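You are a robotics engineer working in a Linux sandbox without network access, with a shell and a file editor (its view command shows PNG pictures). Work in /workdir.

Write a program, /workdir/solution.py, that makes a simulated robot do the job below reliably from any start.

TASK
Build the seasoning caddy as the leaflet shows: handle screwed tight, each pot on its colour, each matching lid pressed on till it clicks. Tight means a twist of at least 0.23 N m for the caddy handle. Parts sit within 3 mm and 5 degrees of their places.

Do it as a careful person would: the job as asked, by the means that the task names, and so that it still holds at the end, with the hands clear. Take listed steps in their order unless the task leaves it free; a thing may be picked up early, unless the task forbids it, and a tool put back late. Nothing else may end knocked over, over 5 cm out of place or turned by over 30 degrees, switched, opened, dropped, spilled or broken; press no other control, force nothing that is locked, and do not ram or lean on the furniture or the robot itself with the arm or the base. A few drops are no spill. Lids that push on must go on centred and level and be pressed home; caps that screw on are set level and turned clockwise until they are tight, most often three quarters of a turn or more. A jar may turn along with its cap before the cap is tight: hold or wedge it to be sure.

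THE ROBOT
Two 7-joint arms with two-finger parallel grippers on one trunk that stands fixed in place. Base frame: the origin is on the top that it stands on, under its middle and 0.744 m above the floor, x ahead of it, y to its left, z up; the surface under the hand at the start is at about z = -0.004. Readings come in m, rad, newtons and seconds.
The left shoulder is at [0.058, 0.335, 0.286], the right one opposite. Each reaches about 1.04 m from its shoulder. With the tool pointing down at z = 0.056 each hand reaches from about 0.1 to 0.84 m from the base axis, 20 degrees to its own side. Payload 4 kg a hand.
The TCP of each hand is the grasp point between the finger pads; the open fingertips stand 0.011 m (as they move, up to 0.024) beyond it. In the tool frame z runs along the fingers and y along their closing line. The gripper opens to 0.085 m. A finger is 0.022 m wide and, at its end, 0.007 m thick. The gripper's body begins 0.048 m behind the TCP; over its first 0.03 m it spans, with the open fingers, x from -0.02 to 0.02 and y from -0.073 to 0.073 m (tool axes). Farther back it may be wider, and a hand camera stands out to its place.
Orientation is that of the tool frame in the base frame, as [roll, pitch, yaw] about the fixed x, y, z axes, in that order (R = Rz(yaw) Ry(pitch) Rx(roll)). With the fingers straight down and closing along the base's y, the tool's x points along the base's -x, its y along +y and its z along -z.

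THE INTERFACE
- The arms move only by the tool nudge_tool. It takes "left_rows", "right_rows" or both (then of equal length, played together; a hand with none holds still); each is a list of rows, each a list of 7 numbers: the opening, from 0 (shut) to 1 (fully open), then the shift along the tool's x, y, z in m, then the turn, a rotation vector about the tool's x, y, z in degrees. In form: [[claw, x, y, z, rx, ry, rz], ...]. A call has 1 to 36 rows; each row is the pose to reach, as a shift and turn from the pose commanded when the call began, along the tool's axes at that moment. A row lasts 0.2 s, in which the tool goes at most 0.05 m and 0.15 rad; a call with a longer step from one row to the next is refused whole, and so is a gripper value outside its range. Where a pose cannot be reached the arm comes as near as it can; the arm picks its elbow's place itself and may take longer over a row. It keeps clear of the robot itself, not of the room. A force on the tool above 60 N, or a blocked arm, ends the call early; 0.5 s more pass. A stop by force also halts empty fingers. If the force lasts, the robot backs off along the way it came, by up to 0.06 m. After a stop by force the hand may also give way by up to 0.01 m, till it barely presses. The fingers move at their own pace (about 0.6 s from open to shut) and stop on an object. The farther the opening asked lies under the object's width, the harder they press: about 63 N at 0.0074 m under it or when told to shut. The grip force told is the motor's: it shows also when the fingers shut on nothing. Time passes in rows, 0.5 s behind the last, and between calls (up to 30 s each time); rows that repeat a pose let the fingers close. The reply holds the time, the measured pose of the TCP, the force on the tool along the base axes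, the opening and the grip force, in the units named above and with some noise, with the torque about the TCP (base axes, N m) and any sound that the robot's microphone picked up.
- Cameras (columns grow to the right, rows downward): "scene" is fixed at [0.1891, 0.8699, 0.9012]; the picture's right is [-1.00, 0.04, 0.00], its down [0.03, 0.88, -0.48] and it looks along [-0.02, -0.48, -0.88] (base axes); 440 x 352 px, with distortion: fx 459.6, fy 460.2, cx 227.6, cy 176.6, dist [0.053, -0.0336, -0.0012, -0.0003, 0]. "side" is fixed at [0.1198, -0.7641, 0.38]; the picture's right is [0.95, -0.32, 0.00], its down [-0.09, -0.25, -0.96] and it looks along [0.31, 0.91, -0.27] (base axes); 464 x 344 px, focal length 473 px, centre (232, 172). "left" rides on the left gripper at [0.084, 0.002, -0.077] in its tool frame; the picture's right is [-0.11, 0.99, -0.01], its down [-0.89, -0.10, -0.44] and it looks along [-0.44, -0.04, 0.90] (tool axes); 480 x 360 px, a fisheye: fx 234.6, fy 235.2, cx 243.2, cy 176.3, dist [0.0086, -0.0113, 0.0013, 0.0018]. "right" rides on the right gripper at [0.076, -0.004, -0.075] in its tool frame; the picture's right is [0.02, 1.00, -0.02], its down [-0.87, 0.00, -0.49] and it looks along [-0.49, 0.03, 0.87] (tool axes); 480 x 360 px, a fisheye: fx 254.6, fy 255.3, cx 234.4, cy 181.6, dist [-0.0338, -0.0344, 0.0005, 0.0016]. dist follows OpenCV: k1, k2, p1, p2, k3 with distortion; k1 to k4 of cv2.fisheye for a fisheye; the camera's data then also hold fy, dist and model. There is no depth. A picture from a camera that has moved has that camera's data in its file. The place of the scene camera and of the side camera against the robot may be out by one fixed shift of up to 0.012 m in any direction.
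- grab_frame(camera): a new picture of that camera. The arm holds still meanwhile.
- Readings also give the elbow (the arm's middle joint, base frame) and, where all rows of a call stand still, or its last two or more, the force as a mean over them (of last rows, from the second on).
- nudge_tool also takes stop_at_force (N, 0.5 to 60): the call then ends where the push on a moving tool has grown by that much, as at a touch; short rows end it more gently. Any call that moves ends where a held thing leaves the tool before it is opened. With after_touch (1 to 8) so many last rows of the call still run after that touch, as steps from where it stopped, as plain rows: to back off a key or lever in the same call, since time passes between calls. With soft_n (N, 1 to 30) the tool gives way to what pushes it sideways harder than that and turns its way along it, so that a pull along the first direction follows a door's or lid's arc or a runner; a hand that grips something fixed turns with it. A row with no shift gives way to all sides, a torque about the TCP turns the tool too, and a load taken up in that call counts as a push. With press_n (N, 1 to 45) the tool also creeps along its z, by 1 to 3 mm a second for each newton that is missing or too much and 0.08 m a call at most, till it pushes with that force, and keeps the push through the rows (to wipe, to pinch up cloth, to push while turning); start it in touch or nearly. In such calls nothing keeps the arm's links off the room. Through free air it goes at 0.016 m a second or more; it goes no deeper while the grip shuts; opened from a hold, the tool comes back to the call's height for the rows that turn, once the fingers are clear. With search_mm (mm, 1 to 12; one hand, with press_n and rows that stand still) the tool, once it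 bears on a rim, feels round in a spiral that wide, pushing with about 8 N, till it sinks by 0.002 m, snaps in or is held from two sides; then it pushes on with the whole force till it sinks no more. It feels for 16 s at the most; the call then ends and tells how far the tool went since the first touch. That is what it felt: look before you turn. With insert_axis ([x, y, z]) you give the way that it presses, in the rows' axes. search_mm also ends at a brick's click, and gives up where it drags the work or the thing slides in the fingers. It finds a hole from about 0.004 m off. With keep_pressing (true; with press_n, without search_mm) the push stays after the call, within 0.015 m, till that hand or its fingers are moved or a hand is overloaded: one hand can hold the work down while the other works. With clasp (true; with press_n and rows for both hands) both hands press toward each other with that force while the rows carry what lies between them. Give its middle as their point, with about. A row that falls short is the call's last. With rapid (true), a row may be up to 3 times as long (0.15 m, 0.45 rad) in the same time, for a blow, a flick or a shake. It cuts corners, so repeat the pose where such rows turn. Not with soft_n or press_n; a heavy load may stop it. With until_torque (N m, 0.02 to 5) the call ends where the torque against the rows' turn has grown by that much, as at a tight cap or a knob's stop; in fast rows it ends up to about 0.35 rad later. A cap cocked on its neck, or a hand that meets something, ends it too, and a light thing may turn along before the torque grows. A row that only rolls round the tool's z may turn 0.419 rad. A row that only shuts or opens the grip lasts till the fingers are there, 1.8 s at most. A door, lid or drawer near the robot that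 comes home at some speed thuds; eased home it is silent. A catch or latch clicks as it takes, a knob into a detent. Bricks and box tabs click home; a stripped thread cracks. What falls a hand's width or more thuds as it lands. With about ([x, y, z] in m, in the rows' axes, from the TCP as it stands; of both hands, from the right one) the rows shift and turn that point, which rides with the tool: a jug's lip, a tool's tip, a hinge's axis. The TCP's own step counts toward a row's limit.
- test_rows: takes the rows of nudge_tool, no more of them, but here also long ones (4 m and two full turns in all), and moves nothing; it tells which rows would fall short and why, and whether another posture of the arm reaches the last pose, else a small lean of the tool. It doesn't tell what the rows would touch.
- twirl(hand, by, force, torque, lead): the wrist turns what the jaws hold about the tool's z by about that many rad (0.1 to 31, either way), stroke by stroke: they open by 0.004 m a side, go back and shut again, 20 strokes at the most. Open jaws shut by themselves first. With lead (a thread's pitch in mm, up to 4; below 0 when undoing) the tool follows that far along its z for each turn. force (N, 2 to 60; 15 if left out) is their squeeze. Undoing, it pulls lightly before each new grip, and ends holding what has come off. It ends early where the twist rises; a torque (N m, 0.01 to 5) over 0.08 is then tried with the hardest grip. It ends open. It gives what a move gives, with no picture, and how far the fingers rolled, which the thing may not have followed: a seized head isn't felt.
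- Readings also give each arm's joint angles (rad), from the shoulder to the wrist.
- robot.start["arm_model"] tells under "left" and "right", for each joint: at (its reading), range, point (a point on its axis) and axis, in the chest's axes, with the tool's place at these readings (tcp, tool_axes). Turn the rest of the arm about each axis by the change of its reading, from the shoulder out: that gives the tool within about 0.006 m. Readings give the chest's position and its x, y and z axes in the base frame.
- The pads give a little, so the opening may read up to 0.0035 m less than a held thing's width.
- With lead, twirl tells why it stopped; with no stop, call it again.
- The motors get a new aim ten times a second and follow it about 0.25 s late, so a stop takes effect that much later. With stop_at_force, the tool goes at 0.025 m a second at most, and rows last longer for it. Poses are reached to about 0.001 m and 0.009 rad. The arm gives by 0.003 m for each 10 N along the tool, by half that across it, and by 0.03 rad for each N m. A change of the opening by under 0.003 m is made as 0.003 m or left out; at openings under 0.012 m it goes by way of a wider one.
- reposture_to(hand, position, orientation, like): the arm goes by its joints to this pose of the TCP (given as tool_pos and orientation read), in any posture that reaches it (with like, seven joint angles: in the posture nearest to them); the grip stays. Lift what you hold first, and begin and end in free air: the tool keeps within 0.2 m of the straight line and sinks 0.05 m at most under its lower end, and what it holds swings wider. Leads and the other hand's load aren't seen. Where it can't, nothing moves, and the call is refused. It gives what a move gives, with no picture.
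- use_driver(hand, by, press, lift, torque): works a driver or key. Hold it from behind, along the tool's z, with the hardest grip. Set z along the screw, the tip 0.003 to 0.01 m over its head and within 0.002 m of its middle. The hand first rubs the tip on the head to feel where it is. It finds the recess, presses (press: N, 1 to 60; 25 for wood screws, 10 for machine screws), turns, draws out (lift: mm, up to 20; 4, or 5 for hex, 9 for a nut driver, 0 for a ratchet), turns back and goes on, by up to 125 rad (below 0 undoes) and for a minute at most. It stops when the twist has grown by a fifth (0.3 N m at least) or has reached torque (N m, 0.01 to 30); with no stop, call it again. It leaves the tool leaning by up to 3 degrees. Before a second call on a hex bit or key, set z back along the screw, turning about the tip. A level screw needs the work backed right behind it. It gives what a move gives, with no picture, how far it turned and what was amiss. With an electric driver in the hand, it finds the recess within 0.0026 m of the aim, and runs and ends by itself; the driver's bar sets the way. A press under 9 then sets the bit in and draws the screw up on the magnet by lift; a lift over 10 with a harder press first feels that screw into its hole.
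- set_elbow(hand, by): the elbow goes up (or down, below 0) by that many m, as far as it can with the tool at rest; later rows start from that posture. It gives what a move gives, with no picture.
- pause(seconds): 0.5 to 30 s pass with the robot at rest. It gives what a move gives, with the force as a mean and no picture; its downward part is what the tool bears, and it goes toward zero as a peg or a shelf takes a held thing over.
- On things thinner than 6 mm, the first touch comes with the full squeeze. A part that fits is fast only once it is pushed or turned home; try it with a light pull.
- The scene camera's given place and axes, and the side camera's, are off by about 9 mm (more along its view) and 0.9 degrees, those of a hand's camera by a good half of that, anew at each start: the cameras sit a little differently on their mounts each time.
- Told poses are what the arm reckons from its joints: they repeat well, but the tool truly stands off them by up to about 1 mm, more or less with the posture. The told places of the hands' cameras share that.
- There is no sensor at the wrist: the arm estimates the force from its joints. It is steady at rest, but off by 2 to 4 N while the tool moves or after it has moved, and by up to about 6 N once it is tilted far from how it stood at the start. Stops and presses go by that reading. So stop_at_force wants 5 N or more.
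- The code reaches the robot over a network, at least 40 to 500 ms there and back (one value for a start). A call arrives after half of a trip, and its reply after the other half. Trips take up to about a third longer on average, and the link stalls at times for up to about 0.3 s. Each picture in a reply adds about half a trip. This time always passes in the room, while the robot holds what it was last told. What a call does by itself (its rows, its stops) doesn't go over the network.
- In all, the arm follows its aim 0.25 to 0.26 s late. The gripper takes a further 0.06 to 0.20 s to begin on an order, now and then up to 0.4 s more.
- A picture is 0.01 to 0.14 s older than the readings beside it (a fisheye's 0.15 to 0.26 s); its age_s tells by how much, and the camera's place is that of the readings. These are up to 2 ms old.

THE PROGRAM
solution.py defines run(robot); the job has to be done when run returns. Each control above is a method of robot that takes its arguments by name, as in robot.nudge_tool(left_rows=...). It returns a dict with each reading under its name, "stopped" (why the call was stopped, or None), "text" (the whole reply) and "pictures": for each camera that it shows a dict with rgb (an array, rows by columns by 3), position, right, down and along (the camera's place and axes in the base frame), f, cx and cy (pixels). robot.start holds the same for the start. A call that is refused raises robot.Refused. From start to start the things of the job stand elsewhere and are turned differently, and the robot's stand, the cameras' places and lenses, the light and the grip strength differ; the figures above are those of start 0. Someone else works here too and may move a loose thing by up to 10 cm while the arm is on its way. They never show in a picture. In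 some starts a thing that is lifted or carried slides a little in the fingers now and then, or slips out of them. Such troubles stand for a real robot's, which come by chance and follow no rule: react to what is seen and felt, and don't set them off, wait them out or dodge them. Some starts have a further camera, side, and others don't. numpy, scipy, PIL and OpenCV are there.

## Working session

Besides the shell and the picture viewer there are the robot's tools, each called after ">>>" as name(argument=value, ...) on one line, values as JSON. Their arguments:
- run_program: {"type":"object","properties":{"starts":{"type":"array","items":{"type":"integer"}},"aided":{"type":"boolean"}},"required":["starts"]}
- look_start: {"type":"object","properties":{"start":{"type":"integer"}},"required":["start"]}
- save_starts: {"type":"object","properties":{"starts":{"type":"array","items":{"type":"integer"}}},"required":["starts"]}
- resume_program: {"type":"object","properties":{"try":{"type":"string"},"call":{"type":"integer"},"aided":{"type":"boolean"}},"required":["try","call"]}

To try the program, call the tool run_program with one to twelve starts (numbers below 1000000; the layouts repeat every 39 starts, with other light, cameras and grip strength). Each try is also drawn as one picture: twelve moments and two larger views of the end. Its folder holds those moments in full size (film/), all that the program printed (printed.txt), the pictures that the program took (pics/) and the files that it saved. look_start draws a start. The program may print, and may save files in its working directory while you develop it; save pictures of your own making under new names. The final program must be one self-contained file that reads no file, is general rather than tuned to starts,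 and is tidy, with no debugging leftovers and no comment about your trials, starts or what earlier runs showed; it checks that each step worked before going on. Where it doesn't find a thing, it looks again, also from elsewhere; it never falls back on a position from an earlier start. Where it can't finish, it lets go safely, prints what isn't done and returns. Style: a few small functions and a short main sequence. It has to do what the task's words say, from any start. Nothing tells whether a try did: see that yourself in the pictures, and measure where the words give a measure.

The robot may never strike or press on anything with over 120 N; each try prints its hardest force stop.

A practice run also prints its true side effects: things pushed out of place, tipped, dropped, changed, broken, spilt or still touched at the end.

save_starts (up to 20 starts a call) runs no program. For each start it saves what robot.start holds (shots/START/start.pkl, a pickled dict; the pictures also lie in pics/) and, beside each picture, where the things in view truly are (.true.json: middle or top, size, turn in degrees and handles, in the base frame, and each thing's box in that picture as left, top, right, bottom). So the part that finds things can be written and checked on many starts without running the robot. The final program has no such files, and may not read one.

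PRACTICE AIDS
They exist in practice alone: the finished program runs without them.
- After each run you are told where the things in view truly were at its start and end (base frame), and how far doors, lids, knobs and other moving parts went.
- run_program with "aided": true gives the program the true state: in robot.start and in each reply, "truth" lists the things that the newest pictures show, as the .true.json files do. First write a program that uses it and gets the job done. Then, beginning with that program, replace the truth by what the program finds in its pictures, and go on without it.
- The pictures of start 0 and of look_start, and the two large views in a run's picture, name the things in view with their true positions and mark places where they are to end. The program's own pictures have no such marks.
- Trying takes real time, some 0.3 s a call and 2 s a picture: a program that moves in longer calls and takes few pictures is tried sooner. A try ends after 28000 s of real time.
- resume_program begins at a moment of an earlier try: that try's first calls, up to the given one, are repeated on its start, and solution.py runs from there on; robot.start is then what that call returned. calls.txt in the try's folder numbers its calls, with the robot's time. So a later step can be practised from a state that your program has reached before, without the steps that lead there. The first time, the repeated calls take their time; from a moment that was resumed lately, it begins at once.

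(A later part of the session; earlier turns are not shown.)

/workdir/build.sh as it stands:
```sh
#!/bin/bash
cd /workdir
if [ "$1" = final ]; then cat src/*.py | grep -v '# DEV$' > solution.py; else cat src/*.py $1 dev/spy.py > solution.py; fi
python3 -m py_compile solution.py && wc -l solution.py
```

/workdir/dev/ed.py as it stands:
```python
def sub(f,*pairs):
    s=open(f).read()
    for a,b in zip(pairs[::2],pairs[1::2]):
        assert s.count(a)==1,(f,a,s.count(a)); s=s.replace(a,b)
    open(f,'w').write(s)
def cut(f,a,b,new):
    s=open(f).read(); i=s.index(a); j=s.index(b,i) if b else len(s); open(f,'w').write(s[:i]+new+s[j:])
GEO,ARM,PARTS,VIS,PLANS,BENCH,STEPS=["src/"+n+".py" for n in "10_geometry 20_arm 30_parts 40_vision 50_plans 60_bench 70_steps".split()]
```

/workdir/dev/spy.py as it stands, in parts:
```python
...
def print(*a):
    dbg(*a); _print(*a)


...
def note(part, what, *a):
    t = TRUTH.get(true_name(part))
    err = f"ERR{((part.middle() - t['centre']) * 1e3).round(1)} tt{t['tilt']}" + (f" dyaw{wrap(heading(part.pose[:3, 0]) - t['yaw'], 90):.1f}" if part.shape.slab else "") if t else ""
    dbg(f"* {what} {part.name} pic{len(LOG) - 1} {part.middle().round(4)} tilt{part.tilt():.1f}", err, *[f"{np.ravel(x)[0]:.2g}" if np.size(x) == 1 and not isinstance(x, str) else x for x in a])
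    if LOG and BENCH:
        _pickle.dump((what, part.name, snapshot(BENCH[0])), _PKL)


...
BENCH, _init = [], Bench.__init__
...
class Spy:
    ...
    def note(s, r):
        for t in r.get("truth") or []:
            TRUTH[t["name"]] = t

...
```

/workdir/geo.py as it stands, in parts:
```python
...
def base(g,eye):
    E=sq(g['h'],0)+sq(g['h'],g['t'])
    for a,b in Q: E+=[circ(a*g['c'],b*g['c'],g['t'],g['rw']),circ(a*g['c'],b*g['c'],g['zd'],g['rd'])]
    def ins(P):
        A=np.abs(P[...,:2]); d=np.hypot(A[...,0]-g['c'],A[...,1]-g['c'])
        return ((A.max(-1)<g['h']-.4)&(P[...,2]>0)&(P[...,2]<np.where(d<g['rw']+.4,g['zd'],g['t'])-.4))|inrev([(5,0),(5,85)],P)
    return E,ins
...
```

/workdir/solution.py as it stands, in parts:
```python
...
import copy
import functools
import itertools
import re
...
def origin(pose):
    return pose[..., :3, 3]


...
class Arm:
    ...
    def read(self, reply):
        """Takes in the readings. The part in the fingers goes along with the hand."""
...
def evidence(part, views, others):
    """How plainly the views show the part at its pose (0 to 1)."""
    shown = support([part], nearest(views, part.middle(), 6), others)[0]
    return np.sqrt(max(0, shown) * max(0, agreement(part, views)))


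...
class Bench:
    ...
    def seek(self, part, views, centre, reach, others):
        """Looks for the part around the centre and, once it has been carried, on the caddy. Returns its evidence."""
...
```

```bash
cd /workdir && grep -n -A4 "score = self.seek(part, unexplained, origin" src/*.py
cat > dev/unused.py <<'E'
import ast,re,collections
src=open('/workdir/solution.py').read(); t=ast.parse(src)
for f in ast.walk(t):
    if isinstance(f,ast.FunctionDef):
        st={n.id for n in ast.walk(f) if isinstance(n,ast.Name) and isinstance(n.ctx,ast.Store)}|{a.arg for a in f.args.args}
        ld={n.id for n in ast.walk(f) if isinstance(n,ast.Name) and isinstance(n.ctx,ast.Load)}
        u=st-ld-{'_'}
        if u: print(f.name,u)
words=collections.Counter(re.findall(r'\w+',src))
for n in ast.walk(t):
    name=getattr(n,'name',None) or (n.id if isinstance(n,ast.Name) and isinstance(n.ctx,ast.Store) else n.attr if isinstance(n,ast.Attribute) and isinstance(n.ctx,ast.Store) else None)
    if name and words[name]<2: print('once',name)
print(sorted([(f.end_lineno-f.lineno+1,f.name) for f in ast.walk(t) if isinstance(f,ast.FunctionDef)])[-8:])
E
python3 dev/unused.py
```

```text
src/60_bench.py:136:            score = self.seek(part, unexplained, origin(self.base.pose), (0.28 * spread, 0.52 * spread), known)
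src/60_bench.py-137-            part.views = nearest(views, part.middle(), 6)
src/60_bench.py-138-            refine(part, part.views, known)
src/60_bench.py-139-            note(part, "survey", score)  # DEV
src/60_bench.py-140-            known.append(part)
find_loose {'score'}
once functools
once numpy
[(19, 'match'), (19, 'strain'), (19, 'transfer'), (20, 'outline'), (21, 'pick'), (22, 'track_caddy'), (29, 'fit'), (33, 'locate')]
```

```bash
cd /workdir && grep -n functools src/*.py dev/spy.py dev/clumsy.py; python3 - <<'E'
exec(open('dev/ed.py').read())
sub(BENCH,"            score = self.seek(part, unexplained, origin(self.base.pose), (0.28","            self.seek(part, unexplained, origin(self.base.pose), (0.28",
 'note(part, "survey", score)  # DEV','note(part, "survey", evidence(part, unexplained, known))  # DEV')
sub(GEO,"import functools\n","")
E
grep -q "^import functools" dev/spy.py || sed -i '1i import functools' dev/spy.py
./build.sh final && python3 dev/unused.py && md5sum solution.py && python3 -c "import solution" && head -14 solution.py
```

```text
src/10_geometry.py:5:import functools
1459 solution.py
once numpy
[(19, 'match'), (19, 'strain'), (19, 'transfer'), (20, 'outline'), (21, 'pick'), (22, 'track_caddy'), (29, 'fit'), (33, 'locate')]
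e5f6ca2d24dcecfdc7af5e26e48f75cb  solution.py
"""Builds the seasoning caddy: spacer, plate, handle, then the pots and their lids."""
import collections
import contextlib
import copy
import itertools
import re

import cv2
import numpy as np
from scipy import ndimage, spatial
from scipy.spatial.transform import Rotation

MM = 0.001
X, Y, Z = np.eye(3)
```

>>> run_program(starts=[156,157,158,159,160,161,162,163,164,165])

```text
start 156: the program ran to its end; ended at 2053 s after 946 calls; force stops 0; side effects: none; picture: runs/025_start156/film.png
truly, at the start (base frame, m): caddy base middle [0.268, 0.321, 0.05], turned -86.0 degrees; wooden spacer middle [0.151, 0.253, 0.009], turned -83.0 degrees; four hole plate middle [0.339, 0.066, 0.019], turned 99.0 degrees; red seasoning pot middle [0.138, 0.549, 0.034], turned 68.0 degrees; white seasoning pot middle [0.311, 0.448, 0.039], turned -71.0 degrees; green seasoning pot middle [0.383, 0.374, 0.039], turned 28.0 degrees; yellow seasoning pot middle [0.458, 0.288, 0.033], turned 168.0 degrees; caddy handle middle [0.19, 0.135, 0.015], turned -154.0 degrees; red pot lid middle [0.138, 0.062, 0.011], turned -79.0 degrees; white pot lid middle [0.251, 0.506, 0.022], turned -113.0 degrees; green pot lid middle [0.311, 0.185, 0.022], turned 15.0 degrees; yellow pot lid middle [0.384, 0.655, 0.022], turned -168.0 degrees; caddy leaflet middle [0.583, -0.125, 0.125], turned -90.0 degrees; bamboo board middle [0.3, 0.323, 0.001], turned -86.0 degrees; tea towel middle [0.302, -0.26, 0.016], its own corners [[0.331, -0.175, 0.006], [0.414, -0.298, 0.003], [0.282, -0.289, 0.044], [0.235, -0.159, -0.004]], 27% lying open
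truly, at the end (base frame, m): caddy base middle [0.269, 0.322, 0.05], turned -86.0 degrees; four hole plate middle [0.269, 0.323, 0.065], turned 94.0 degrees; red seasoning pot middle [0.229, 0.357, 0.054], turned 142.0 degrees; white seasoning pot middle [0.235, 0.284, 0.054], turned 128.0 degrees; green seasoning pot middle [0.311, 0.287, 0.054], turned 2.0 degrees; yellow seasoning pot middle [0.305, 0.362, 0.054], turned -157.0 degrees; caddy handle middle [0.269, 0.322, 0.116], turned -101.0 degrees; red pot lid middle [0.229, 0.357, 0.095], turned -50.0 degrees; white pot lid middle [0.235, 0.284, 0.095], turned -67.0 degrees; green pot lid middle [0.311, 0.287, 0.095], turned -50.0 degrees; yellow pot lid middle [0.305, 0.362, 0.095], turned 127.0 degrees; bamboo board middle [0.302, 0.323, 0.001], turned -86.0 degrees
The spacer: it slipped out of the fingers.
The yellow pot: it slipped out of the fingers.
The yellow lid: it slipped out of the fingers.
The caddy is built.

start 157: the program ran to its end; ended at 1733 s after 836 calls; force stops 0; side effects: none; picture: runs/025_start157/film.png
truly, at the start (base frame, m): caddy base middle [0.336, 0.211, 0.042], turned -74.0 degrees; wooden spacer middle [0.277, -0.011, 0.015], turned 46.0 degrees; four hole plate middle [0.426, -0.046, 0.014], turned 5.0 degrees; yellow seasoning pot middle [0.483, 0.116, 0.032], turned 81.0 degrees; white seasoning pot middle [0.38, 0.553, 0.021], turned -130.0 degrees; green seasoning pot middle [0.481, 0.368, 0.032], turned 35.0 degrees; red seasoning pot middle [0.212, 0.19, 0.021], turned -122.0 degrees; caddy handle middle [0.184, -0.017, 0.005], turned 169.0 degrees; yellow pot lid middle [0.399, 0.059, 0.017], turned -22.0 degrees; white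 pot lid middle [0.216, 0.323, 0.006], turned -169.0 degrees; green pot lid middle [0.281, 0.504, 0.017], turned 21.0 degrees; red pot lid middle [0.195, -0.108, 0.006], turned -180.0 degrees; yellow t-shirt middle [0.348, 0.76, 0.024], its own corners (two of the hem, then the upper outer ends) [[0.351, 0.681, -0.006], [0.344, 0.753, -0.006], [0.447, 0.807, -0.006], [0.27, 0.706, -0.006]], the middle of its top edge [0.371, 0.843, -0.003], 21% lying open; bamboo board middle [0.372, 0.193, -0.002], turned -91.0 degrees; caddy leaflet middle [0.622, -0.267, 0.118], turned -89.0 degrees
truly, at the end (base frame, m): caddy base middle [0.334, 0.209, 0.042], turned -71.0 degrees; wooden spacer middle [0.334, 0.209, 0.032], turned -137.0 degrees; four hole plate middle [0.334, 0.209, 0.055], turned 109.0 degrees; yellow seasoning pot middle [0.293, 0.229, 0.045], turned 81.0 degrees; white seasoning pot middle [0.313, 0.167, 0.045], turned 133.0 degrees; green seasoning pot middle [0.377, 0.187, 0.045], turned 44.0 degrees; red seasoning pot middle [0.356, 0.251, 0.045], turned -106.0 degrees; caddy handle middle [0.334, 0.209, 0.101], turned 121.0 degrees; yellow pot lid middle [0.293, 0.229, 0.082], turned 6.0 degrees; white pot lid middle [0.313, 0.167, 0.082], turned 96.0 degrees; green pot lid middle [0.377, 0.187, 0.082], turned 77.0 degrees; red pot lid middle [0.356, 0.251, 0.082], turned -109.0 degrees; bamboo board middle [0.374, 0.192, -0.002], turned -91.0 degrees; tea towel middle [0.323, -0.39, 0.013], its own corners [[0.358, -0.308, 0.003], [0.431, -0.437, 0.0], [0.3, -0.417, 0.041], [0.264, -0.284, -0.007]], 27% lying open
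The caddy is built.

start 158: the program ran to its end; ended at 1784 s after 852 calls; force stops 0; side effects: none; picture: runs/025_start158/film.png
truly, at the start (base frame, m): caddy base middle [0.336, -0.255, 0.047], turned -85.0 degrees; wooden spacer middle [0.231, -0.446, 0.009], turned -11.0 degrees; four hole plate middle [0.444, -0.493, 0.019], turned 105.0 degrees; yellow seasoning pot middle [0.469, -0.337, 0.036], turned -63.0 degrees; white seasoning pot middle [0.409, 0.103, 0.025], turned -166.0 degrees; red seasoning pot middle [0.47, -0.071, 0.036], turned 49.0 degrees; green seasoning pot middle [0.229, -0.069, 0.036], turned 117.0 degrees; caddy handle middle [0.197, -0.26, 0.009], turned 112.0 degrees; yellow pot lid middle [0.234, 0.116, 0.01], turned 158.0 degrees; white pot lid middle [0.185, -0.165, 0.01], turned 109.0 degrees; red pot lid middle [0.34, -0.629, 0.01], turned -10.0 degrees; green pot lid middle [0.476, -0.163, 0.021], turned 95.0 degrees; bamboo board middle [0.37, -0.252, 0.002], turned -85.0 degrees; yellow t-shirt middle [0.269, 0.316, 0.028], its own corners (two of the hem, then the upper outer ends) [[0.282, 0.238, -0.002], [0.266, 0.309, -0.002], [0.361, 0.376, -0.003], [0.198, 0.253, -0.003]], the middle of its top edge [0.282, 0.402, 0.001], 21% lying open; caddy leaflet middle [0.672, -0.688, 0.126], turned -81.0 degrees
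truly, at the end (base frame, m): caddy base middle [0.335, -0.252, 0.047], turned -81.0 degrees; wooden spacer middle [0.335, -0.252, 0.036], turned 93.0 degrees; four hole plate middle [0.335, -0.252, 0.06], turned -81.0 degrees; yellow seasoning pot middle [0.297, -0.224, 0.049], turned -54.0 degrees; white seasoning pot middle [0.308, -0.29, 0.049], turned 142.0 degrees; red seasoning pot middle [0.373, -0.28, 0.049], turned 147.0 degrees; green seasoning pot middle [0.363, -0.214, 0.049], turned 1.0 degrees; caddy handle middle [0.335, -0.252, 0.105], turned 140.0 degrees; yellow pot lid middle [0.297, -0.224, 0.086], turned -121.0 degrees; white pot lid middle [0.308, -0.29, 0.086], turned 74.0 degrees; red pot lid middle [0.373, -0.28, 0.086], turned 8.0 degrees; green pot lid middle [0.363, -0.214, 0.086], turned 30.0 degrees; bamboo board middle [0.372, -0.252, 0.002], turned -85.0 degrees
The caddy is built.

start 159: the program ran to its end; ended at 3366 s after 1413 calls; force stops 0; side effects: none; picture: runs/025_start159/film.png
truly, at the start (base frame, m): caddy base middle [0.344, 0.323, 0.051], turned -87.0 degrees; wooden spacer middle [0.283, 0.147, 0.021], turned -101.0 degrees; four hole plate middle [0.407, 0.051, 0.02], turned -178.0 degrees; yellow seasoning pot middle [0.321, 0.692, 0.033], turned 27.0 degrees; white seasoning pot middle [0.475, 0.558, 0.039], turned -78.0 degrees; red seasoning pot middle [0.198, 0.537, 0.029], turned -172.0 degrees; green seasoning pot middle [0.478, 0.403, 0.039], turned -93.0 degrees; caddy handle middle [0.171, 0.145, 0.011], turned 60.0 degrees; yellow pot lid middle [0.445, 0.209, 0.022], turned 141.0 degrees; white pot lid middle [0.365, 0.447, 0.022], turned -177.0 degrees; red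 pot lid middle [0.285, 0.54, 0.022], turned -80.0 degrees; green pot lid middle [0.237, 0.016, 0.022], turned 165.0 degrees; caddy leaflet middle [0.631, -0.14, 0.126], turned -92.0 degrees; yellow t-shirt middle [0.344, 0.885, 0.028], its own corners (two of the hem, then the upper outer ends) [[0.348, 0.805, -0.002], [0.339, 0.878, -0.002], [0.442, 0.933, -0.002], [0.266, 0.83, -0.002]], the middle of its top edge [0.367, 0.968, 0.002], 21% lying open; bamboo board middle [0.368, 0.316, 0.002], turned -91.0 degrees; tea towel middle [0.326, -0.266, 0.017], its own corners [[0.361, -0.183, 0.007], [0.434, -0.312, 0.004], [0.303, -0.293, 0.045], [0.266, -0.16, -0.003]], 27% lying open
truly, at the end (base frame, m): caddy base middle [0.343, 0.327, 0.051], turned -86.0 degrees; wooden spacer middle [0.376, 0.375, 0.035], turned -18.0 degrees; four hole plate middle [0.343, 0.328, 0.038], turned -87.0 degrees; yellow seasoning pot middle [0.321, 0.69, 0.029], turned 27.0 degrees; white seasoning pot middle [0.483, 0.56, 0.039], turned -79.0 degrees; red seasoning pot middle [0.198, 0.537, 0.029], turned -172.0 degrees; green seasoning pot middle [0.424, 0.046, 0.039], turned 139.0 degrees; caddy handle middle [0.343, 0.327, 0.116], turned -29.0 degrees; yellow pot lid middle [0.447, 0.209, 0.022], turned 141.0 degrees; white pot lid middle [0.367, 0.448, 0.022], turned -177.0 degrees; red pot lid middle [0.284, 0.54, 0.022], turned -81.0 degrees; green pot lid middle [0.239, 0.016, 0.022], turned 165.0 degrees; caddy leaflet middle [0.631, -0.14, 0.126], turned -92.0 degrees; bamboo board middle [0.37, 0.316, 0.002], turned -91.0 degrees; tea towel middle [0.326, -0.266, 0.017], its own corners [[0.361, -0.183, 0.007], [0.434, -0.312, 0.004], [0.303, -0.293, 0.045], [0.266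, -0.16, -0.003]], 27% lying open
The plate: it does not go on.
The plate: it is not where it was.
The plate: it sits badly in the fingers.
The green pot: it is beside its place.
The green pot: it does not go on.
The green pot: it does not go on.
The green pot: it has been moved.
The green pot: it does not go on.
The green pot: it does not go on.
The green pot: it does not go on.
The green pot: it does not go on.
The green pot: it does not go on.
Stopped, as the green pot keeps failing. Not done: install the green pot, install the red pot, install the yellow pot, install the white pot, recheck the green pot, recheck the red pot, recheck the yellow pot, recheck the white pot, install the green lid, install the red lid, install the yellow lid, install the white lid.

start 160: the program ran to its end; ended at 1703 s after 799 calls; force stops 0; side effects: none; picture: runs/025_start160/film.png
truly, at the start (base frame, m): caddy base middle [0.361, 0.264, 0.044], turned -97.0 degrees; wooden spacer middle [0.205, 0.067, 0.006], turned -67.0 degrees; four hole plate middle [0.421, 0.006, 0.015], turned 174.0 degrees; red seasoning pot middle [0.433, 0.459, 0.033], turned 180.0 degrees; white seasoning pot middle [0.538, 0.396, 0.033], turned 144.0 degrees; green seasoning pot middle [0.331, 0.465, 0.033], turned 66.0 degrees; yellow seasoning pot middle [0.536, 0.497, 0.033], turned 165.0 degrees; caddy handle middle [0.282, 0.094, 0.017], turned 173.0 degrees; red pot lid middle [0.352, 0.572, 0.018], turned -157.0 degrees; white pot lid middle [0.251, 0.417, 0.008], turned 120.0 degrees; green pot lid middle [0.531, 0.327, 0.018], turned 120.0 degrees; yellow pot lid middle [0.432, 0.127, 0.018], turned 46.0 degrees; bamboo board middle [0.4, 0.259, -0.001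], turned -96.0 degrees; yellow t-shirt middle [0.413, 0.8, 0.026], its own corners (two of the hem, then the upper outer ends) [[0.41, 0.721, -0.005], [0.408, 0.793, -0.005], [0.515, 0.84, -0.005], [0.331, 0.752, -0.005]], the middle of its top edge [0.443, 0.881, -0.001], 21% lying open; caddy leaflet middle [0.611, -0.248, 0.122], turned -92.0 degrees
truly, at the end (base frame, m): caddy base middle [0.364, 0.261, 0.044], turned -98.0 degrees; wooden spacer middle [0.364, 0.261, 0.033], turned -108.0 degrees; four hole plate middle [0.365, 0.261, 0.057], turned -98.0 degrees; red seasoning pot middle [0.335, 0.3, 0.047], turned -3.0 degrees; white seasoning pot middle [0.326, 0.232, 0.047], turned -132.0 degrees; green seasoning pot middle [0.394, 0.222, 0.047], turned 44.0 degrees; yellow seasoning pot middle [0.402, 0.288, 0.047], turned -84.0 degrees; caddy handle middle [0.364, 0.261, 0.103], turned 148.0 degrees; red pot lid middle [0.335, 0.3, 0.084], turned -113.0 degrees; white pot lid middle [0.326, 0.232, 0.084], turned -60.0 degrees; green pot lid middle [0.394, 0.222, 0.084], turned -70.0 degrees; yellow pot lid middle [0.402, 0.288, 0.084], turned 148.0 degrees; bamboo board middle [0.402, 0.258, -0.001], turned -96.0 degrees; tea towel middle [0.303, -0.345, 0.014], its own corners [[0.344, -0.266, 0.005], [0.407, -0.4, 0.001], [0.278, -0.371, 0.042], [0.252, -0.235, -0.005]], 27% lying open
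The caddy is built.

start 161: the program ran to its end; ended at 1863 s after 908 calls; force stops 0; side effects: none; picture: runs/025_start161/film.png
truly, at the start (base frame, m): caddy base middle [0.309, 0.115, 0.047], turned -92.0 degrees; wooden spacer middle [0.176, -0.091, 0.007], turned 95.0 degrees; four hole plate middle [0.394, -0.246, 0.017], turned 30.0 degrees; yellow seasoning pot middle [0.444, -0.008, 0.036], turned 96.0 degrees; white seasoning pot middle [0.454, 0.257, 0.036], turned -19.0 degrees; green seasoning pot middle [0.276, 0.352, 0.036], turned -102.0 degrees; red seasoning pot middle [0.191, 0.103, 0.025], turned -92.0 degrees; caddy handle middle [0.185, -0.119, 0.008], turned -174.0 degrees; yellow pot lid middle [0.365, 0.459, 0.011], turned 26.0 degrees; white pot lid middle [0.226, 0.238, 0.02], turned -108.0 degrees; green pot lid middle [0.485, 0.124, 0.017], turned -70.0 degrees; red pot lid middle [0.187, -0.208, 0.011], turned 61.0 degrees; bamboo board middle [0.347, 0.09, 0.0], turned -92.0 degrees; yellow t-shirt middle [0.335, 0.659, 0.027], its own corners (two of the hem, then the upper outer ends) [[0.337, 0.579, -0.004], [0.33, 0.652, -0.004], [0.435, 0.705, -0.004], [0.256, 0.606, -0.004]], the middle of its top edge [0.36, 0.742, 0.0], 21% lying open; caddy leaflet middle [0.597, -0.346, 0.135], turned -93.0 degrees
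truly, at the end (base frame, m): caddy base middle [0.311, 0.118, 0.047], turned -90.0 degrees; wooden spacer middle [0.311, 0.118, 0.036], turned -64.0 degrees; four hole plate middle [0.311, 0.117, 0.06], turned 90.0 degrees; yellow seasoning pot middle [0.276, 0.151, 0.05], turned -127.0 degrees; white seasoning pot middle [0.276, 0.082, 0.05], turned -94.0 degrees; green seasoning pot middle [0.346, 0.082, 0.05], turned -116.0 degrees; red seasoning pot middle [0.347, 0.154, 0.05], turned -16.0 degrees; caddy handle middle [0.311, 0.118, 0.108], turned -178.0 degrees; yellow pot lid middle [0.276, 0.151, 0.089], turned 62.0 degrees; white pot lid middle [0.276, 0.082, 0.089], turned -171.0 degrees; green pot lid middle [0.346, 0.082, 0.089], turned 52.0 degrees; red pot lid middle [0.347, 0.154, 0.089], turned 105.0 degrees; bamboo board middle [0.348, 0.091, 0.0], turned -92.0 degrees; yellow t-shirt middle [0.335, 0.659, 0.027], its own corners (two of the hem, then the upper outer ends) [[0.337, 0.579, -0.004], [0.33, 0.652, -0.004], [0.435, 0.705, -0.004], [0.256, 0.606, -0.004]], the middle of its top edge [0.36, 0.742, 0.0], 21% lying open
The caddy is built.

start 162: the program ran to its end; ended at 1858 s after 890 calls; force stops 0; side effects: none; picture: runs/025_start162/film.png
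truly, at the start (base frame, m): caddy base middle [0.324, 0.082, 0.046], turned -89.0 degrees; wooden spacer middle [0.214, 0.216, 0.006], turned 107.0 degrees; four hole plate middle [0.376, -0.235, 0.016], turned 82.0 degrees; yellow seasoning pot middle [0.414, 0.289, 0.035], turned -41.0 degrees; white seasoning pot middle [0.471, 0.36, 0.035], turned -162.0 degrees; green seasoning pot middle [0.457, 0.238, 0.035], turned -49.0 degrees; red seasoning pot middle [0.193, 0.336, 0.024], turned -107.0 degrees; caddy handle middle [0.15, -0.145, 0.008], turned -174.0 degrees; yellow pot lid middle [0.343, 0.433, 0.019], turned 174.0 degrees; white pot lid middle [0.294, 0.293, 0.019], turned -118.0 degrees; green pot lid middle [0.496, 0.094, 0.015], turned -51.0 degrees; red pot lid middle [0.258, -0.272, 0.01], turned -93.0 degrees; yellow t-shirt middle [0.359, 0.661, 0.025], its own corners (two of the hem, then the upper outer ends) [[0.359, 0.581, -0.005], [0.354, 0.654, -0.005], [0.46, 0.704, -0.006], [0.279, 0.61, -0.006]], the middle of its top edge [0.386, 0.743, -0.002], 21% lying open; bamboo board middle [0.352, 0.095, -0.001], turned -93.0 degrees
truly, at the end (base frame, m): caddy base middle [0.317, 0.088, 0.046], turned -85.0 degrees; wooden spacer middle [0.317, 0.088, 0.035], turned 127.0 degrees; four hole plate middle [0.316, 0.088, 0.06], turned 94.0 degrees; yellow seasoning pot middle [0.278, 0.121, 0.049], turned 121.0 degrees; white seasoning pot middle [0.284, 0.049, 0.049], turned -65.0 degrees; green seasoning pot middle [0.355, 0.056, 0.049], turned -93.0 degrees; red seasoning pot middle [0.35, 0.126, 0.049], turned -42.0 degrees; caddy handle middle [0.317, 0.088, 0.109], turned 13.0 degrees; yellow pot lid middle [0.278, 0.121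, 0.089], turned -11.0 degrees; white pot lid middle [0.284, 0.049, 0.089], turned 118.0 degrees; green pot lid middle [0.355, 0.056, 0.089], turned 169.0 degrees; red pot lid middle [0.35, 0.126, 0.089], turned 73.0 degrees; bamboo board middle [0.352, 0.096, -0.001], turned -93.0 degrees; tea towel middle [0.283, -0.487, 0.014], its own corners [[0.322, -0.407, 0.004], [0.389, -0.539, 0.001], [0.259, -0.513, 0.041], [0.229, -0.379, -0.006]], 27% lying open
The white pot: it has been moved.
The caddy is built.

start 163: the program ran to its end; ended at 1808 s after 805 calls; force stops 0; side effects: none; picture: runs/025_start163/film.png
truly, at the start (base frame, m): caddy base middle [0.322, -0.269, 0.052], turned -103.0 degrees; wooden spacer middle [0.297, -0.506, 0.022], turned -1.0 degrees; four hole plate middle [0.403, -0.52, 0.021], turned -90.0 degrees; green seasoning pot middle [0.382, 0.108, 0.03], turned -2.0 degrees; white seasoning pot middle [0.244, 0.072, 0.035], turned -136.0 degrees; red seasoning pot middle [0.199, -0.27, 0.03], turned -9.0 degrees; yellow seasoning pot middle [0.259, -0.007, 0.04], turned -27.0 degrees; caddy handle middle [0.23, -0.446, 0.019], turned -77.0 degrees; green pot lid middle [0.498, -0.171, 0.021], turned -30.0 degrees; white pot lid middle [0.455, -0.081, 0.024], turned 39.0 degrees; red pot lid middle [0.221, -0.613, 0.02], turned 133.0 degrees; yellow pot lid middle [0.249, -0.137, 0.024], turned -67.0 degrees; bamboo board middle [0.359, -0.28, 0.004], turned -90.0 degrees; yellow t-shirt middle [0.33, 0.288, 0.03], its own corners (two of the hem, then the upper outer ends) [[0.335, 0.209, 0.0], [0.326, 0.281, 0.0], [0.428, 0.337, -0.001], [0.253, 0.233, -0.001]], the middle of its top edge [0.352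, 0.371, 0.003], 21% lying open
truly, at the end (base frame, m): caddy base middle [0.323, -0.267, 0.052], turned -104.0 degrees; wooden spacer middle [0.323, -0.267, 0.04], turned -92.0 degrees; four hole plate middle [0.322, -0.267, 0.066], turned -104.0 degrees; green seasoning pot middle [0.295, -0.224, 0.055], turned 127.0 degrees; white seasoning pot middle [0.277, -0.294, 0.055], turned 1.0 degrees; red seasoning pot middle [0.349, -0.311, 0.055], turned -16.0 degrees; yellow seasoning pot middle [0.365, -0.241, 0.055], turned 64.0 degrees; caddy handle middle [0.323, -0.267, 0.116], turned -128.0 degrees; green pot lid middle [0.295, -0.224, 0.095], turned -116.0 degrees; white pot lid middle [0.277, -0.294, 0.095], turned 118.0 degrees; red pot lid middle [0.349, -0.311, 0.095], turned 15.0 degrees; yellow pot lid middle [0.365, -0.241, 0.095], turned 10.0 degrees; bamboo board middle [0.361, -0.28, 0.004], turned -90.0 degrees; yellow t-shirt middle [0.33, 0.288, 0.03], its own corners (two of the hem, then the upper outer ends) [[0.335, 0.209, 0.0], [0.326, 0.281, 0.0], [0.428, 0.337, -0.001], [0.253, 0.233, -0.001]], the middle of its top edge [0.352, 0.371, 0.003], 21% lying open
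The caddy is built.

start 164: the program ran to its end; ended at 1854 s after 943 calls; force stops 0; side effects: none; picture: runs/025_start164/film.png
truly, at the start (base frame, m): caddy base middle [0.338, 0.135, 0.047], turned -71.0 degrees; wooden spacer middle [0.202, -0.09, 0.005], turned 95.0 degrees; four hole plate middle [0.413, -0.139, 0.018], turned -118.0 degrees; yellow seasoning pot middle [0.415, 0.428, 0.037], turned 22.0 degrees; white seasoning pot middle [0.352, 0.524, 0.026], turned -41.0 degrees; red seasoning pot middle [0.274, 0.315, 0.037], turned 106.0 degrees; green seasoning pot middle [0.235, 0.532, 0.026], turned 42.0 degrees; caddy handle middle [0.203, 0.009, 0.009], turned -153.0 degrees; yellow pot lid middle [0.282, -0.15, 0.021], turned -52.0 degrees; white pot lid middle [0.167, 0.242, 0.01], turned 145.0 degrees; red pot lid middle [0.252, 0.385, 0.021], turned -34.0 degrees; green pot lid middle [0.47, 0.204, 0.021], turned -22.0 degrees; bamboo board middle [0.349, 0.154, 0.001], turned -85.0 degrees; yellow t-shirt middle [0.273, 0.718, 0.027], its own corners (two of the hem, then the upper outer ends) [[0.284, 0.639, -0.003], [0.27, 0.71, -0.003], [0.367, 0.775, -0.003], [0.201, 0.657, -0.003]], the middle of its top edge [0.288, 0.803, 0.0], 21% lying open
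truly, at the end (base frame, m): caddy base middle [0.339, 0.131, 0.047], turned -78.0 degrees; wooden spacer middle [0.339, 0.131, 0.037], turned -126.0 degrees; four hole plate middle [0.338, 0.131, 0.061], turned -168.0 degrees; yellow seasoning pot middle [0.298, 0.157, 0.05], turned 40.0 degrees; white seasoning pot middle [0.312, 0.088, 0.05], turned -111.0 degrees; red seasoning pot middle [0.382, 0.103, 0.05], turned 48.0 degrees; green seasoning pot middle [0.366, 0.172, 0.05], turned 92.0 degrees; caddy handle middle [0.339, 0.131, 0.109], turned 171.0 degrees; yellow pot lid middle [0.298, 0.157, 0.089], turned -42.0 degrees; white pot lid middle [0.312, 0.088, 0.089], turned 124.0 degrees; red pot lid middle [0.382, 0.103, 0.089], turned -98.0 degrees; green pot lid middle [0.366, 0.172, 0.089], turned -125.0 degrees; bamboo board middle [0.35, 0.153, 0.001], turned -85.0 degrees; tea towel middle [0.36, -0.429, 0.016], its own corners [[0.387, -0.344, 0.006], [0.472, -0.466, 0.003], [0.339, -0.459, 0.044], [0.291, -0.33, -0.004]], 27% lying open
The yellow lid: it sits badly in the fingers.
The caddy is built.

start 165: the program ran to its end; ended at 1764 s after 814 calls; force stops 0; side effects: none; picture: runs/025_start165/film.png
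truly, at the start (base frame, m): caddy base middle [0.336, 0.312, 0.044], turned -97.0 degrees; wooden spacer middle [0.221, 0.234, 0.005], turned 40.0 degrees; four hole plate middle [0.402, 0.032, 0.014], turned 85.0 degrees; yellow seasoning pot middle [0.459, 0.494, 0.033], turned -71.0 degrees; white seasoning pot middle [0.239, 0.559, 0.023], turned -100.0 degrees; green seasoning pot middle [0.355, 0.538, 0.033], turned 152.0 degrees; red seasoning pot middle [0.461, 0.204, 0.033], turned -114.0 degrees; caddy handle middle [0.265, 0.088, 0.016], turned -104.0 degrees; yellow pot lid middle [0.408, 0.149, 0.016], turned -64.0 degrees; white pot lid middle [0.215, 0.386, 0.006], turned -107.0 degrees; green pot lid middle [0.295, 0.632, 0.016], turned 105.0 degrees; red pot lid middle [0.208, -0.013, 0.006], turned -121.0 degrees; caddy leaflet middle [0.625, -0.148, 0.127], turned -91.0 degrees; bamboo board middle [0.382, 0.299, -0.004], turned -93.0 degrees; tea towel middle [0.311, -0.28, 0.012], its own corners [[0.35, -0.199, 0.002], [0.417, -0.331, -0.001], [0.287, -0.306, 0.039], [0.257, -0.171, -0.008]], 27% lying open
truly, at the end (base frame, m): caddy base middle [0.333, 0.312, 0.044], turned -98.0 degrees; wooden spacer middle [0.332, 0.312, 0.033], turned 136.0 degrees; four hole plate middle [0.332, 0.312, 0.059], turned 81.0 degrees; yellow seasoning pot middle [0.301, 0.353, 0.047], turned 95.0 degrees; white seasoning pot middle [0.291, 0.282, 0.047], turned -140.0 degrees; green seasoning pot middle [0.363, 0.27, 0.047], turned 174.0 degrees; red seasoning pot middle [0.374, 0.342, 0.047], turned -58.0 degrees; caddy handle middle [0.333, 0.312, 0.108], turned 162.0 degrees; yellow pot lid middle [0.301, 0.353, 0.088], turned -47.0 degrees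; white pot lid middle [0.291, 0.282, 0.088], turned 138.0 degrees; green pot lid middle [0.363, 0.27, 0.088], turned -40.0 degrees; red pot lid middle [0.374, 0.342, 0.088], turned 26.0 degrees; bamboo board middle [0.384, 0.299, -0.004], turned -93.0 degrees; tea towel middle [0.311, -0.28, 0.012], its own corners [[0.35, -0.199, 0.002], [0.417, -0.331, -0.001], [0.287, -0.306, 0.039], [0.257, -0.171, -0.008]], 27% lying open
The caddy is built.
```

View /workdir/runs/025_start159/film.png

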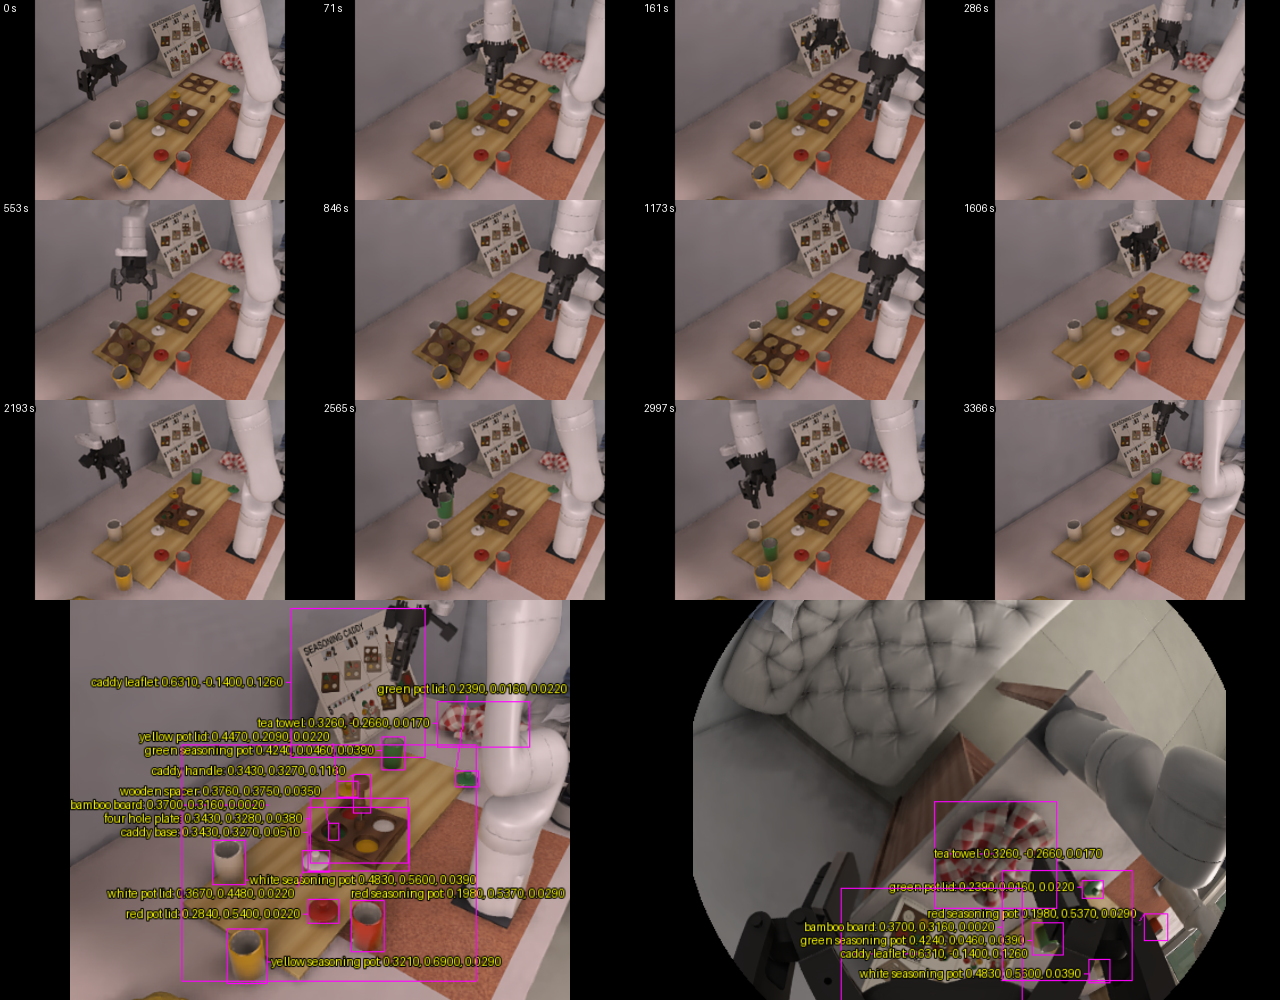

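```bash
cd /workdir; ls runs/025_start159 runs/025_start159/pics | head -150 | tr '\n' ' '; echo; sed -n 105,112p runs/025_start159/calls.txt | cut -c1-260
```

```text
runs/025_start159: calls.txt film film.png pics printed.txt solution.py  runs/025_start159/pics: 000_left.json 000_left.png 000_right.json 000_right.png 000_scene.json 000_scene.png 000_side.json 000_side.png 012_left.json 012_left.png 017_left.json 017_left.png 023_left.json 023_left.png 031_left.json 031_left.png 037_left.json 037_left.png 042_left.json 042_left.png 046_left.json 046_left.png 050_left.json 050_left.png 056_left.json 056_left.png 062_left.json 062_left.png 066_left.json 066_left.png 071_left.json 071_left.png 075_left.json 075_left.png 084_right.json 084_right.png 090_right.json 090_right.png 095_right.json 095_right.png 099_right.json 099_right.png 1000_left.json 1000_left.png 1003_left.json 1003_left.png 1006_left.json 1006_left.png 1010_left.json 1010_left.png 1015_left.json 1015_left.png 1018_left.json 1018_left.png 1022_left.json 1022_left.png 1025_left.json 1025_left.png 1034_right.json 1034_right.png 1040_right.json 1040_right.png 1045_right.json 1045_right.png 104_right.json 104_right.png 1050_right.json 1050_right.png 1054_right.json 1054_right.png 1057_right.json 1057_right.png 1060_right.json 1060_right.png 1063_right.json 1063_right.png 1067_right.json 1067_right.png 1070_right.json 1070_right.png 1075_right.json 1075_right.png 1079_right.json 1079_right.png 107_right.json 107_right.png 1088_left.json 1088_left.png 1094_left.json 1094_left.png 1100_left.json 1100_left.png 1107_left.json 1107_left.png 1112_left.json 1112_left.png 1118_left.json 1118_left.png 111_right.json 111_right.png 1125_left.json 1125_left.png 1133_left.json 1133_left.png 1144_left.json 1144_left.png 1148_left.json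 1148_left.png 114_right.json 114_right.png 1176_left.json 1176_left.png 1181_left.json 1181_left.png 1187_left.json 1187_left.png 1197_left.json 1197_left.png 119_right.json 119_right.png 1201_left.json 1201_left.png 1231_left.json 1231_left.png 1236_left.json 1236_left.png 123_right.json 123_right.png 1242_left.json 1242_left.png 1247_left.json 1247_left.png 1251_left.json 1251_left.png 1254_left.json 1254_left.png 1258_left.json 1258_left.png 1262_left.json 1262_left.png 1266_left.json 
105 276.1 s reposture_to
106 281.0 s reposture_to
107 285.9 s reposture_to
108 290.7 s reposture_to
109 291.8 s nudge_tool
110 292.6 s nudge_tool
111 292.7 s grab_frame
112 293.9 s nudge_tool
```

```bash
cd /workdir && ls runs/025_start159/pics/*.png | sed 's/.*\///' | sort -n | sed -n 28,70p | tr '\n' ' '; cat > dev/sheet.py <<'E'
import sys,glob,cv2,numpy as np,os
run,lo,hi,scale=sys.argv[1],int(sys.argv[2]),int(sys.argv[3]),float(sys.argv[4])
fs=sorted([(int(os.path.basename(f).split('_')[0]),f) for f in glob.glob(f'/workdir/runs/{run}/pics/*.png')])
ims=[]
for n,f in fs:
    if lo<=n<=hi:
        im=cv2.resize(cv2.imread(f),None,fx=scale,fy=scale,interpolation=cv2.INTER_AREA if scale<1 else cv2.INTER_CUBIC)
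        im=np.uint8(255*(im/255.)**0.7)
        cv2.putText(im,os.path.basename(f)[:-4],(3,14),0,0.5,(0,255,255),1); ims.append(im)
c=int(sys.argv[5]) if len(sys.argv)>5 else 4
while len(ims)%c: ims.append(0*ims[0])
cv2.imwrite('/workdir/v/a.png',np.vstack([np.hstack(ims[i:i+c]) for i in range(0,len(ims),c)]))
E
python3 dev/sheet.py 025_start159 135 215 0.8 4
```

```text
128_right.png 133_right.png 143_left.png 151_left.png 157_left.png 168_left.png 172_left.png 185_left.png 193_left.png 202_left.png 207_left.png 212_left.png 217_left.png 224_left.png 235_left.png 239_left.png 266_left.png 271_left.png 276_left.png 282_left.png 287_left.png 293_left.png 300_left.png 305_left.png 311_left.png 317_left.png 323_left.png 328_left.png 332_left.png 335_left.png 339_left.png 343_left.png 347_left.png 351_left.png 355_left.png 358_left.png 368_right.png 374_right.png 379_right.png 384_right.png 388_right.png 392_right.png 395_right.png 
```

View /workdir/v/a.png

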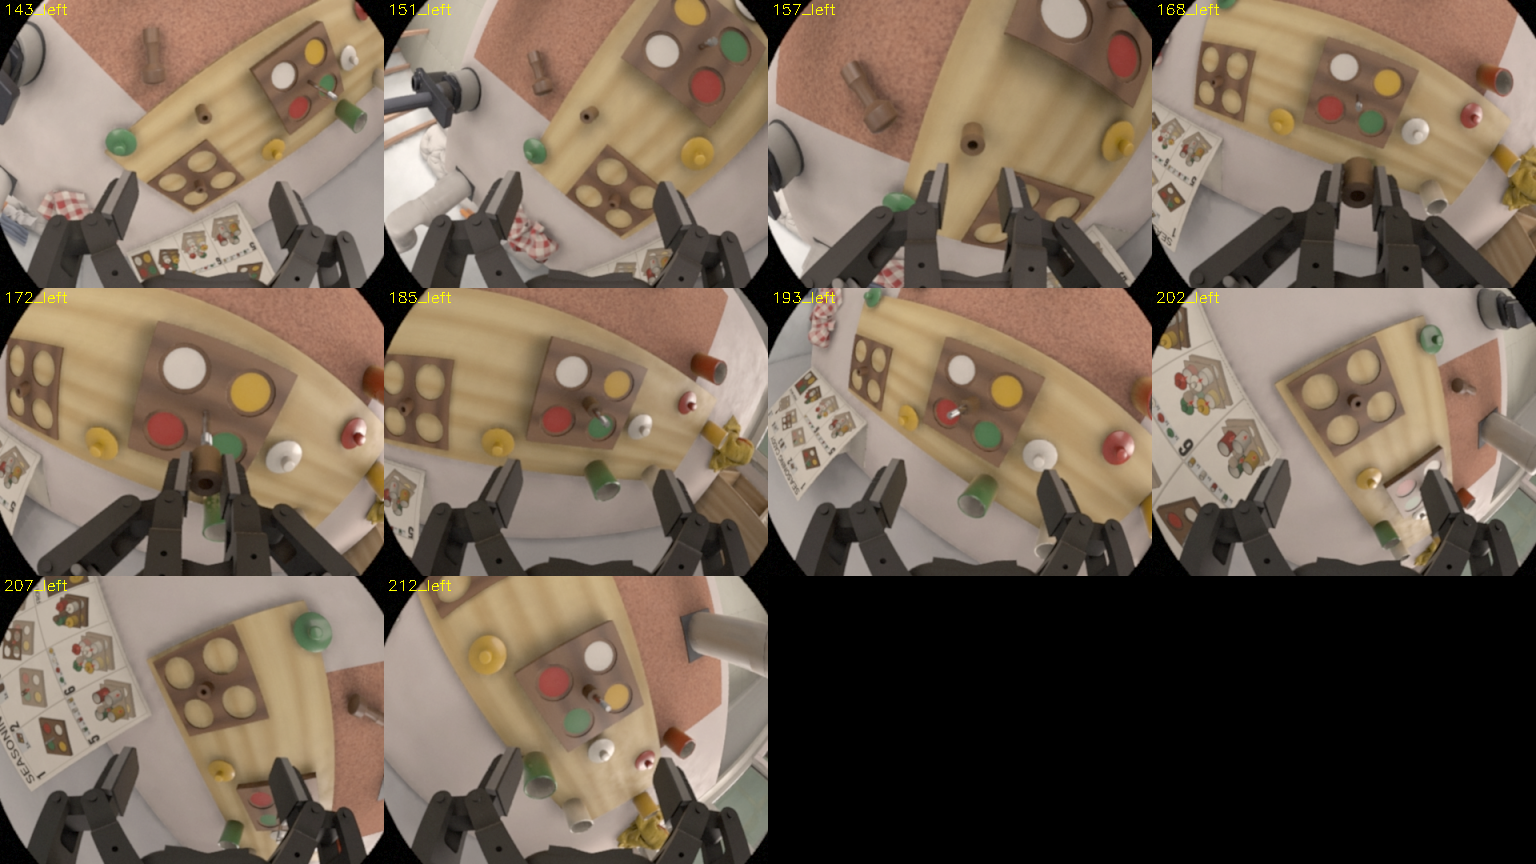

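```bash
cd /workdir && sed -n 157,266p runs/025_start159/calls.txt | awk '{printf "%s %s %s | ",$1,$2,substr($4,1,5)}'; python3 - <<'E'
import cv2,numpy as np
d='runs/025_start159/pics/'
L=[('168',256,220),('172',256,200),('185',262,150),('193',240,150),('212',262,148)]
ims=[]
for n,x,y in L:
    im=cv2.imread(d+n+'_left.png')[y-50:y+50,x-50:x+50]
    ims.append(np.uint8(255*(cv2.resize(im,None,fx=3,fy=3,interpolation=cv2.INTER_CUBIC)/255.)**0.6))
top=np.hstack(ims)
b=[np.uint8(255*(cv2.resize(cv2.imread(d+n+'_left.png'),(500,375))/255.)**0.6) for n in ('217','235','239')]
cv2.imwrite('v/a.png',np.vstack([top,np.hstack(b)]))
E
```

```text
157 406.6 nudge | 158 411.4 repos | 159 416.1 repos | 160 421.0 repos | 161 422.0 nudge | 162 422.8 nudge | 163 423.0 grab_ | 164 424.1 nudge | 165 427.5 repos | 166 428.5 nudge | 167 429.4 nudge | 168 429.5 grab_ | 169 431.8 nudge | 170 434.9 repos | 171 435.9 nudge | 172 436.8 nudge | 173 436.9 grab_ | 174 438.0 nudge | 175 440.7 repos | 176 441.8 nudge | 177 442.6 nudge | 178 442.7 grab_ | 179 444.5 nudge | 180 446.9 repos | 181 449.3 repos | 182 456.3 nudge | 183 457.2 nudge | 184 457.3 grab_ | 185 458.6 nudge | 186 462.3 nudge | 187 463.5 nudge | 188 464.5 nudge | 189 466.4 nudge | 190 468.8 nudge | 191 470.5 repos | 192 473.0 repos | 193 473.9 nudge | 194 474.0 grab_ | 195 475.6 nudge | 196 481.1 nudge | 197 482.0 nudge | 198 482.1 grab_ | 199 483.5 nudge | 200 487.8 nudge | 201 490.5 nudge | 202 491.3 nudge | 203 492.6 nudge | 204 497.3 nudge | 205 498.6 nudge | 206 501.2 nudge | 207 502.0 nudge | 208 503.3 nudge | 209 504.8 nudge | 210 505.6 nudge | 211 508.0 repos | 212 510.3 repos | 213 511.1 nudge | 214 518.6 nudge | 215 520.5 nudge | 216 521.5 nudge | 217 522.8 nudge | 218 524.4 nudge | 219 525.2 nudge | 220 527.5 repos | 221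 528.6 nudge | 222 530.0 nudge | 223 530.1 grab_ | 224 531.3 nudge | 225 534.4 repos | 226 535.5 nudge | 227 536.3 nudge | 228 536.5 grab_ | 229 539.1 nudge | 230 541.8 repos | 231 542.8 nudge | 232 543.7 nudge | 233 543.9 grab_ | 234 545.0 nudge | 235 550.6 repos | 236 551.7 nudge | 237 552.5 nudge | 238 552.6 grab_ | 239 555.9 nudge | 240 562.0 repos | 241 563.0 nudge | 242 563.8 nudge | 243 564.0 grab_ | 244 565.1 nudge | 245 568.2 repos | 246 571.2 repos | 247 572.3 nudge | 248 573.1 nudge | 249 573.3 grab_ | 250 576.9 nudge | 251 578.6 repos | 252 580.7 repos | 253 581.7 nudge | 254 582.5 nudge | 255 582.7 grab_ | 256 583.9 nudge | 257 587.7 repos | 258 588.8 nudge | 259 589.6 nudge | 260 589.7 grab_ | 261 593.8 nudge | 262 598.0 repos | 263 602.4 repos | 264 603.4 nudge | 265 604.3 nudge | 266 604.4 grab_ | 
```

View /workdir/v/a.png

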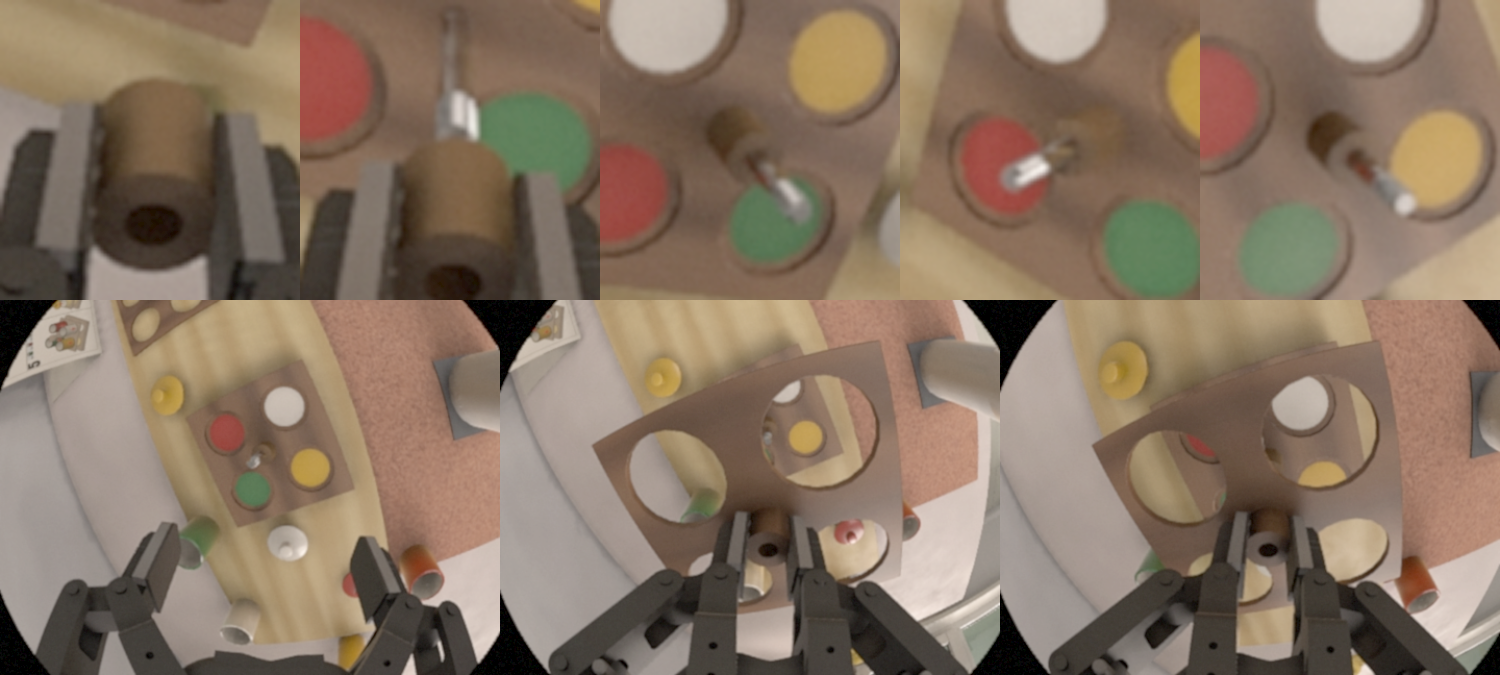

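```bash
cd /workdir && python3 dev/sheet.py 025_start159 260 320 0.8 4; grep -c . runs/025_start159/calls.txt; head -3 runs/025_start159/calls.txt; cat runs/025_start159/pics/239_left.json | tr -d '\n ' | cut -c1-600
```

```text
1413
1 6.4 s reposture_to
2 12.8 s reposture_to
3 17.8 s reposture_to
{"position":[0.3192,0.2455,0.2188],"right":[-0.9602,0.2765,-0.041],"down":[0.2207,0.8397,0.4962],"along":[0.1715,0.4673,-0.8673],"f":245.5,"cx":249.0,"cy":183.4,"fy":246.1,"dist":[-0.0058,-0.0192,0.0019,0.0008],"model":"fisheye","age_s":0.178}
```

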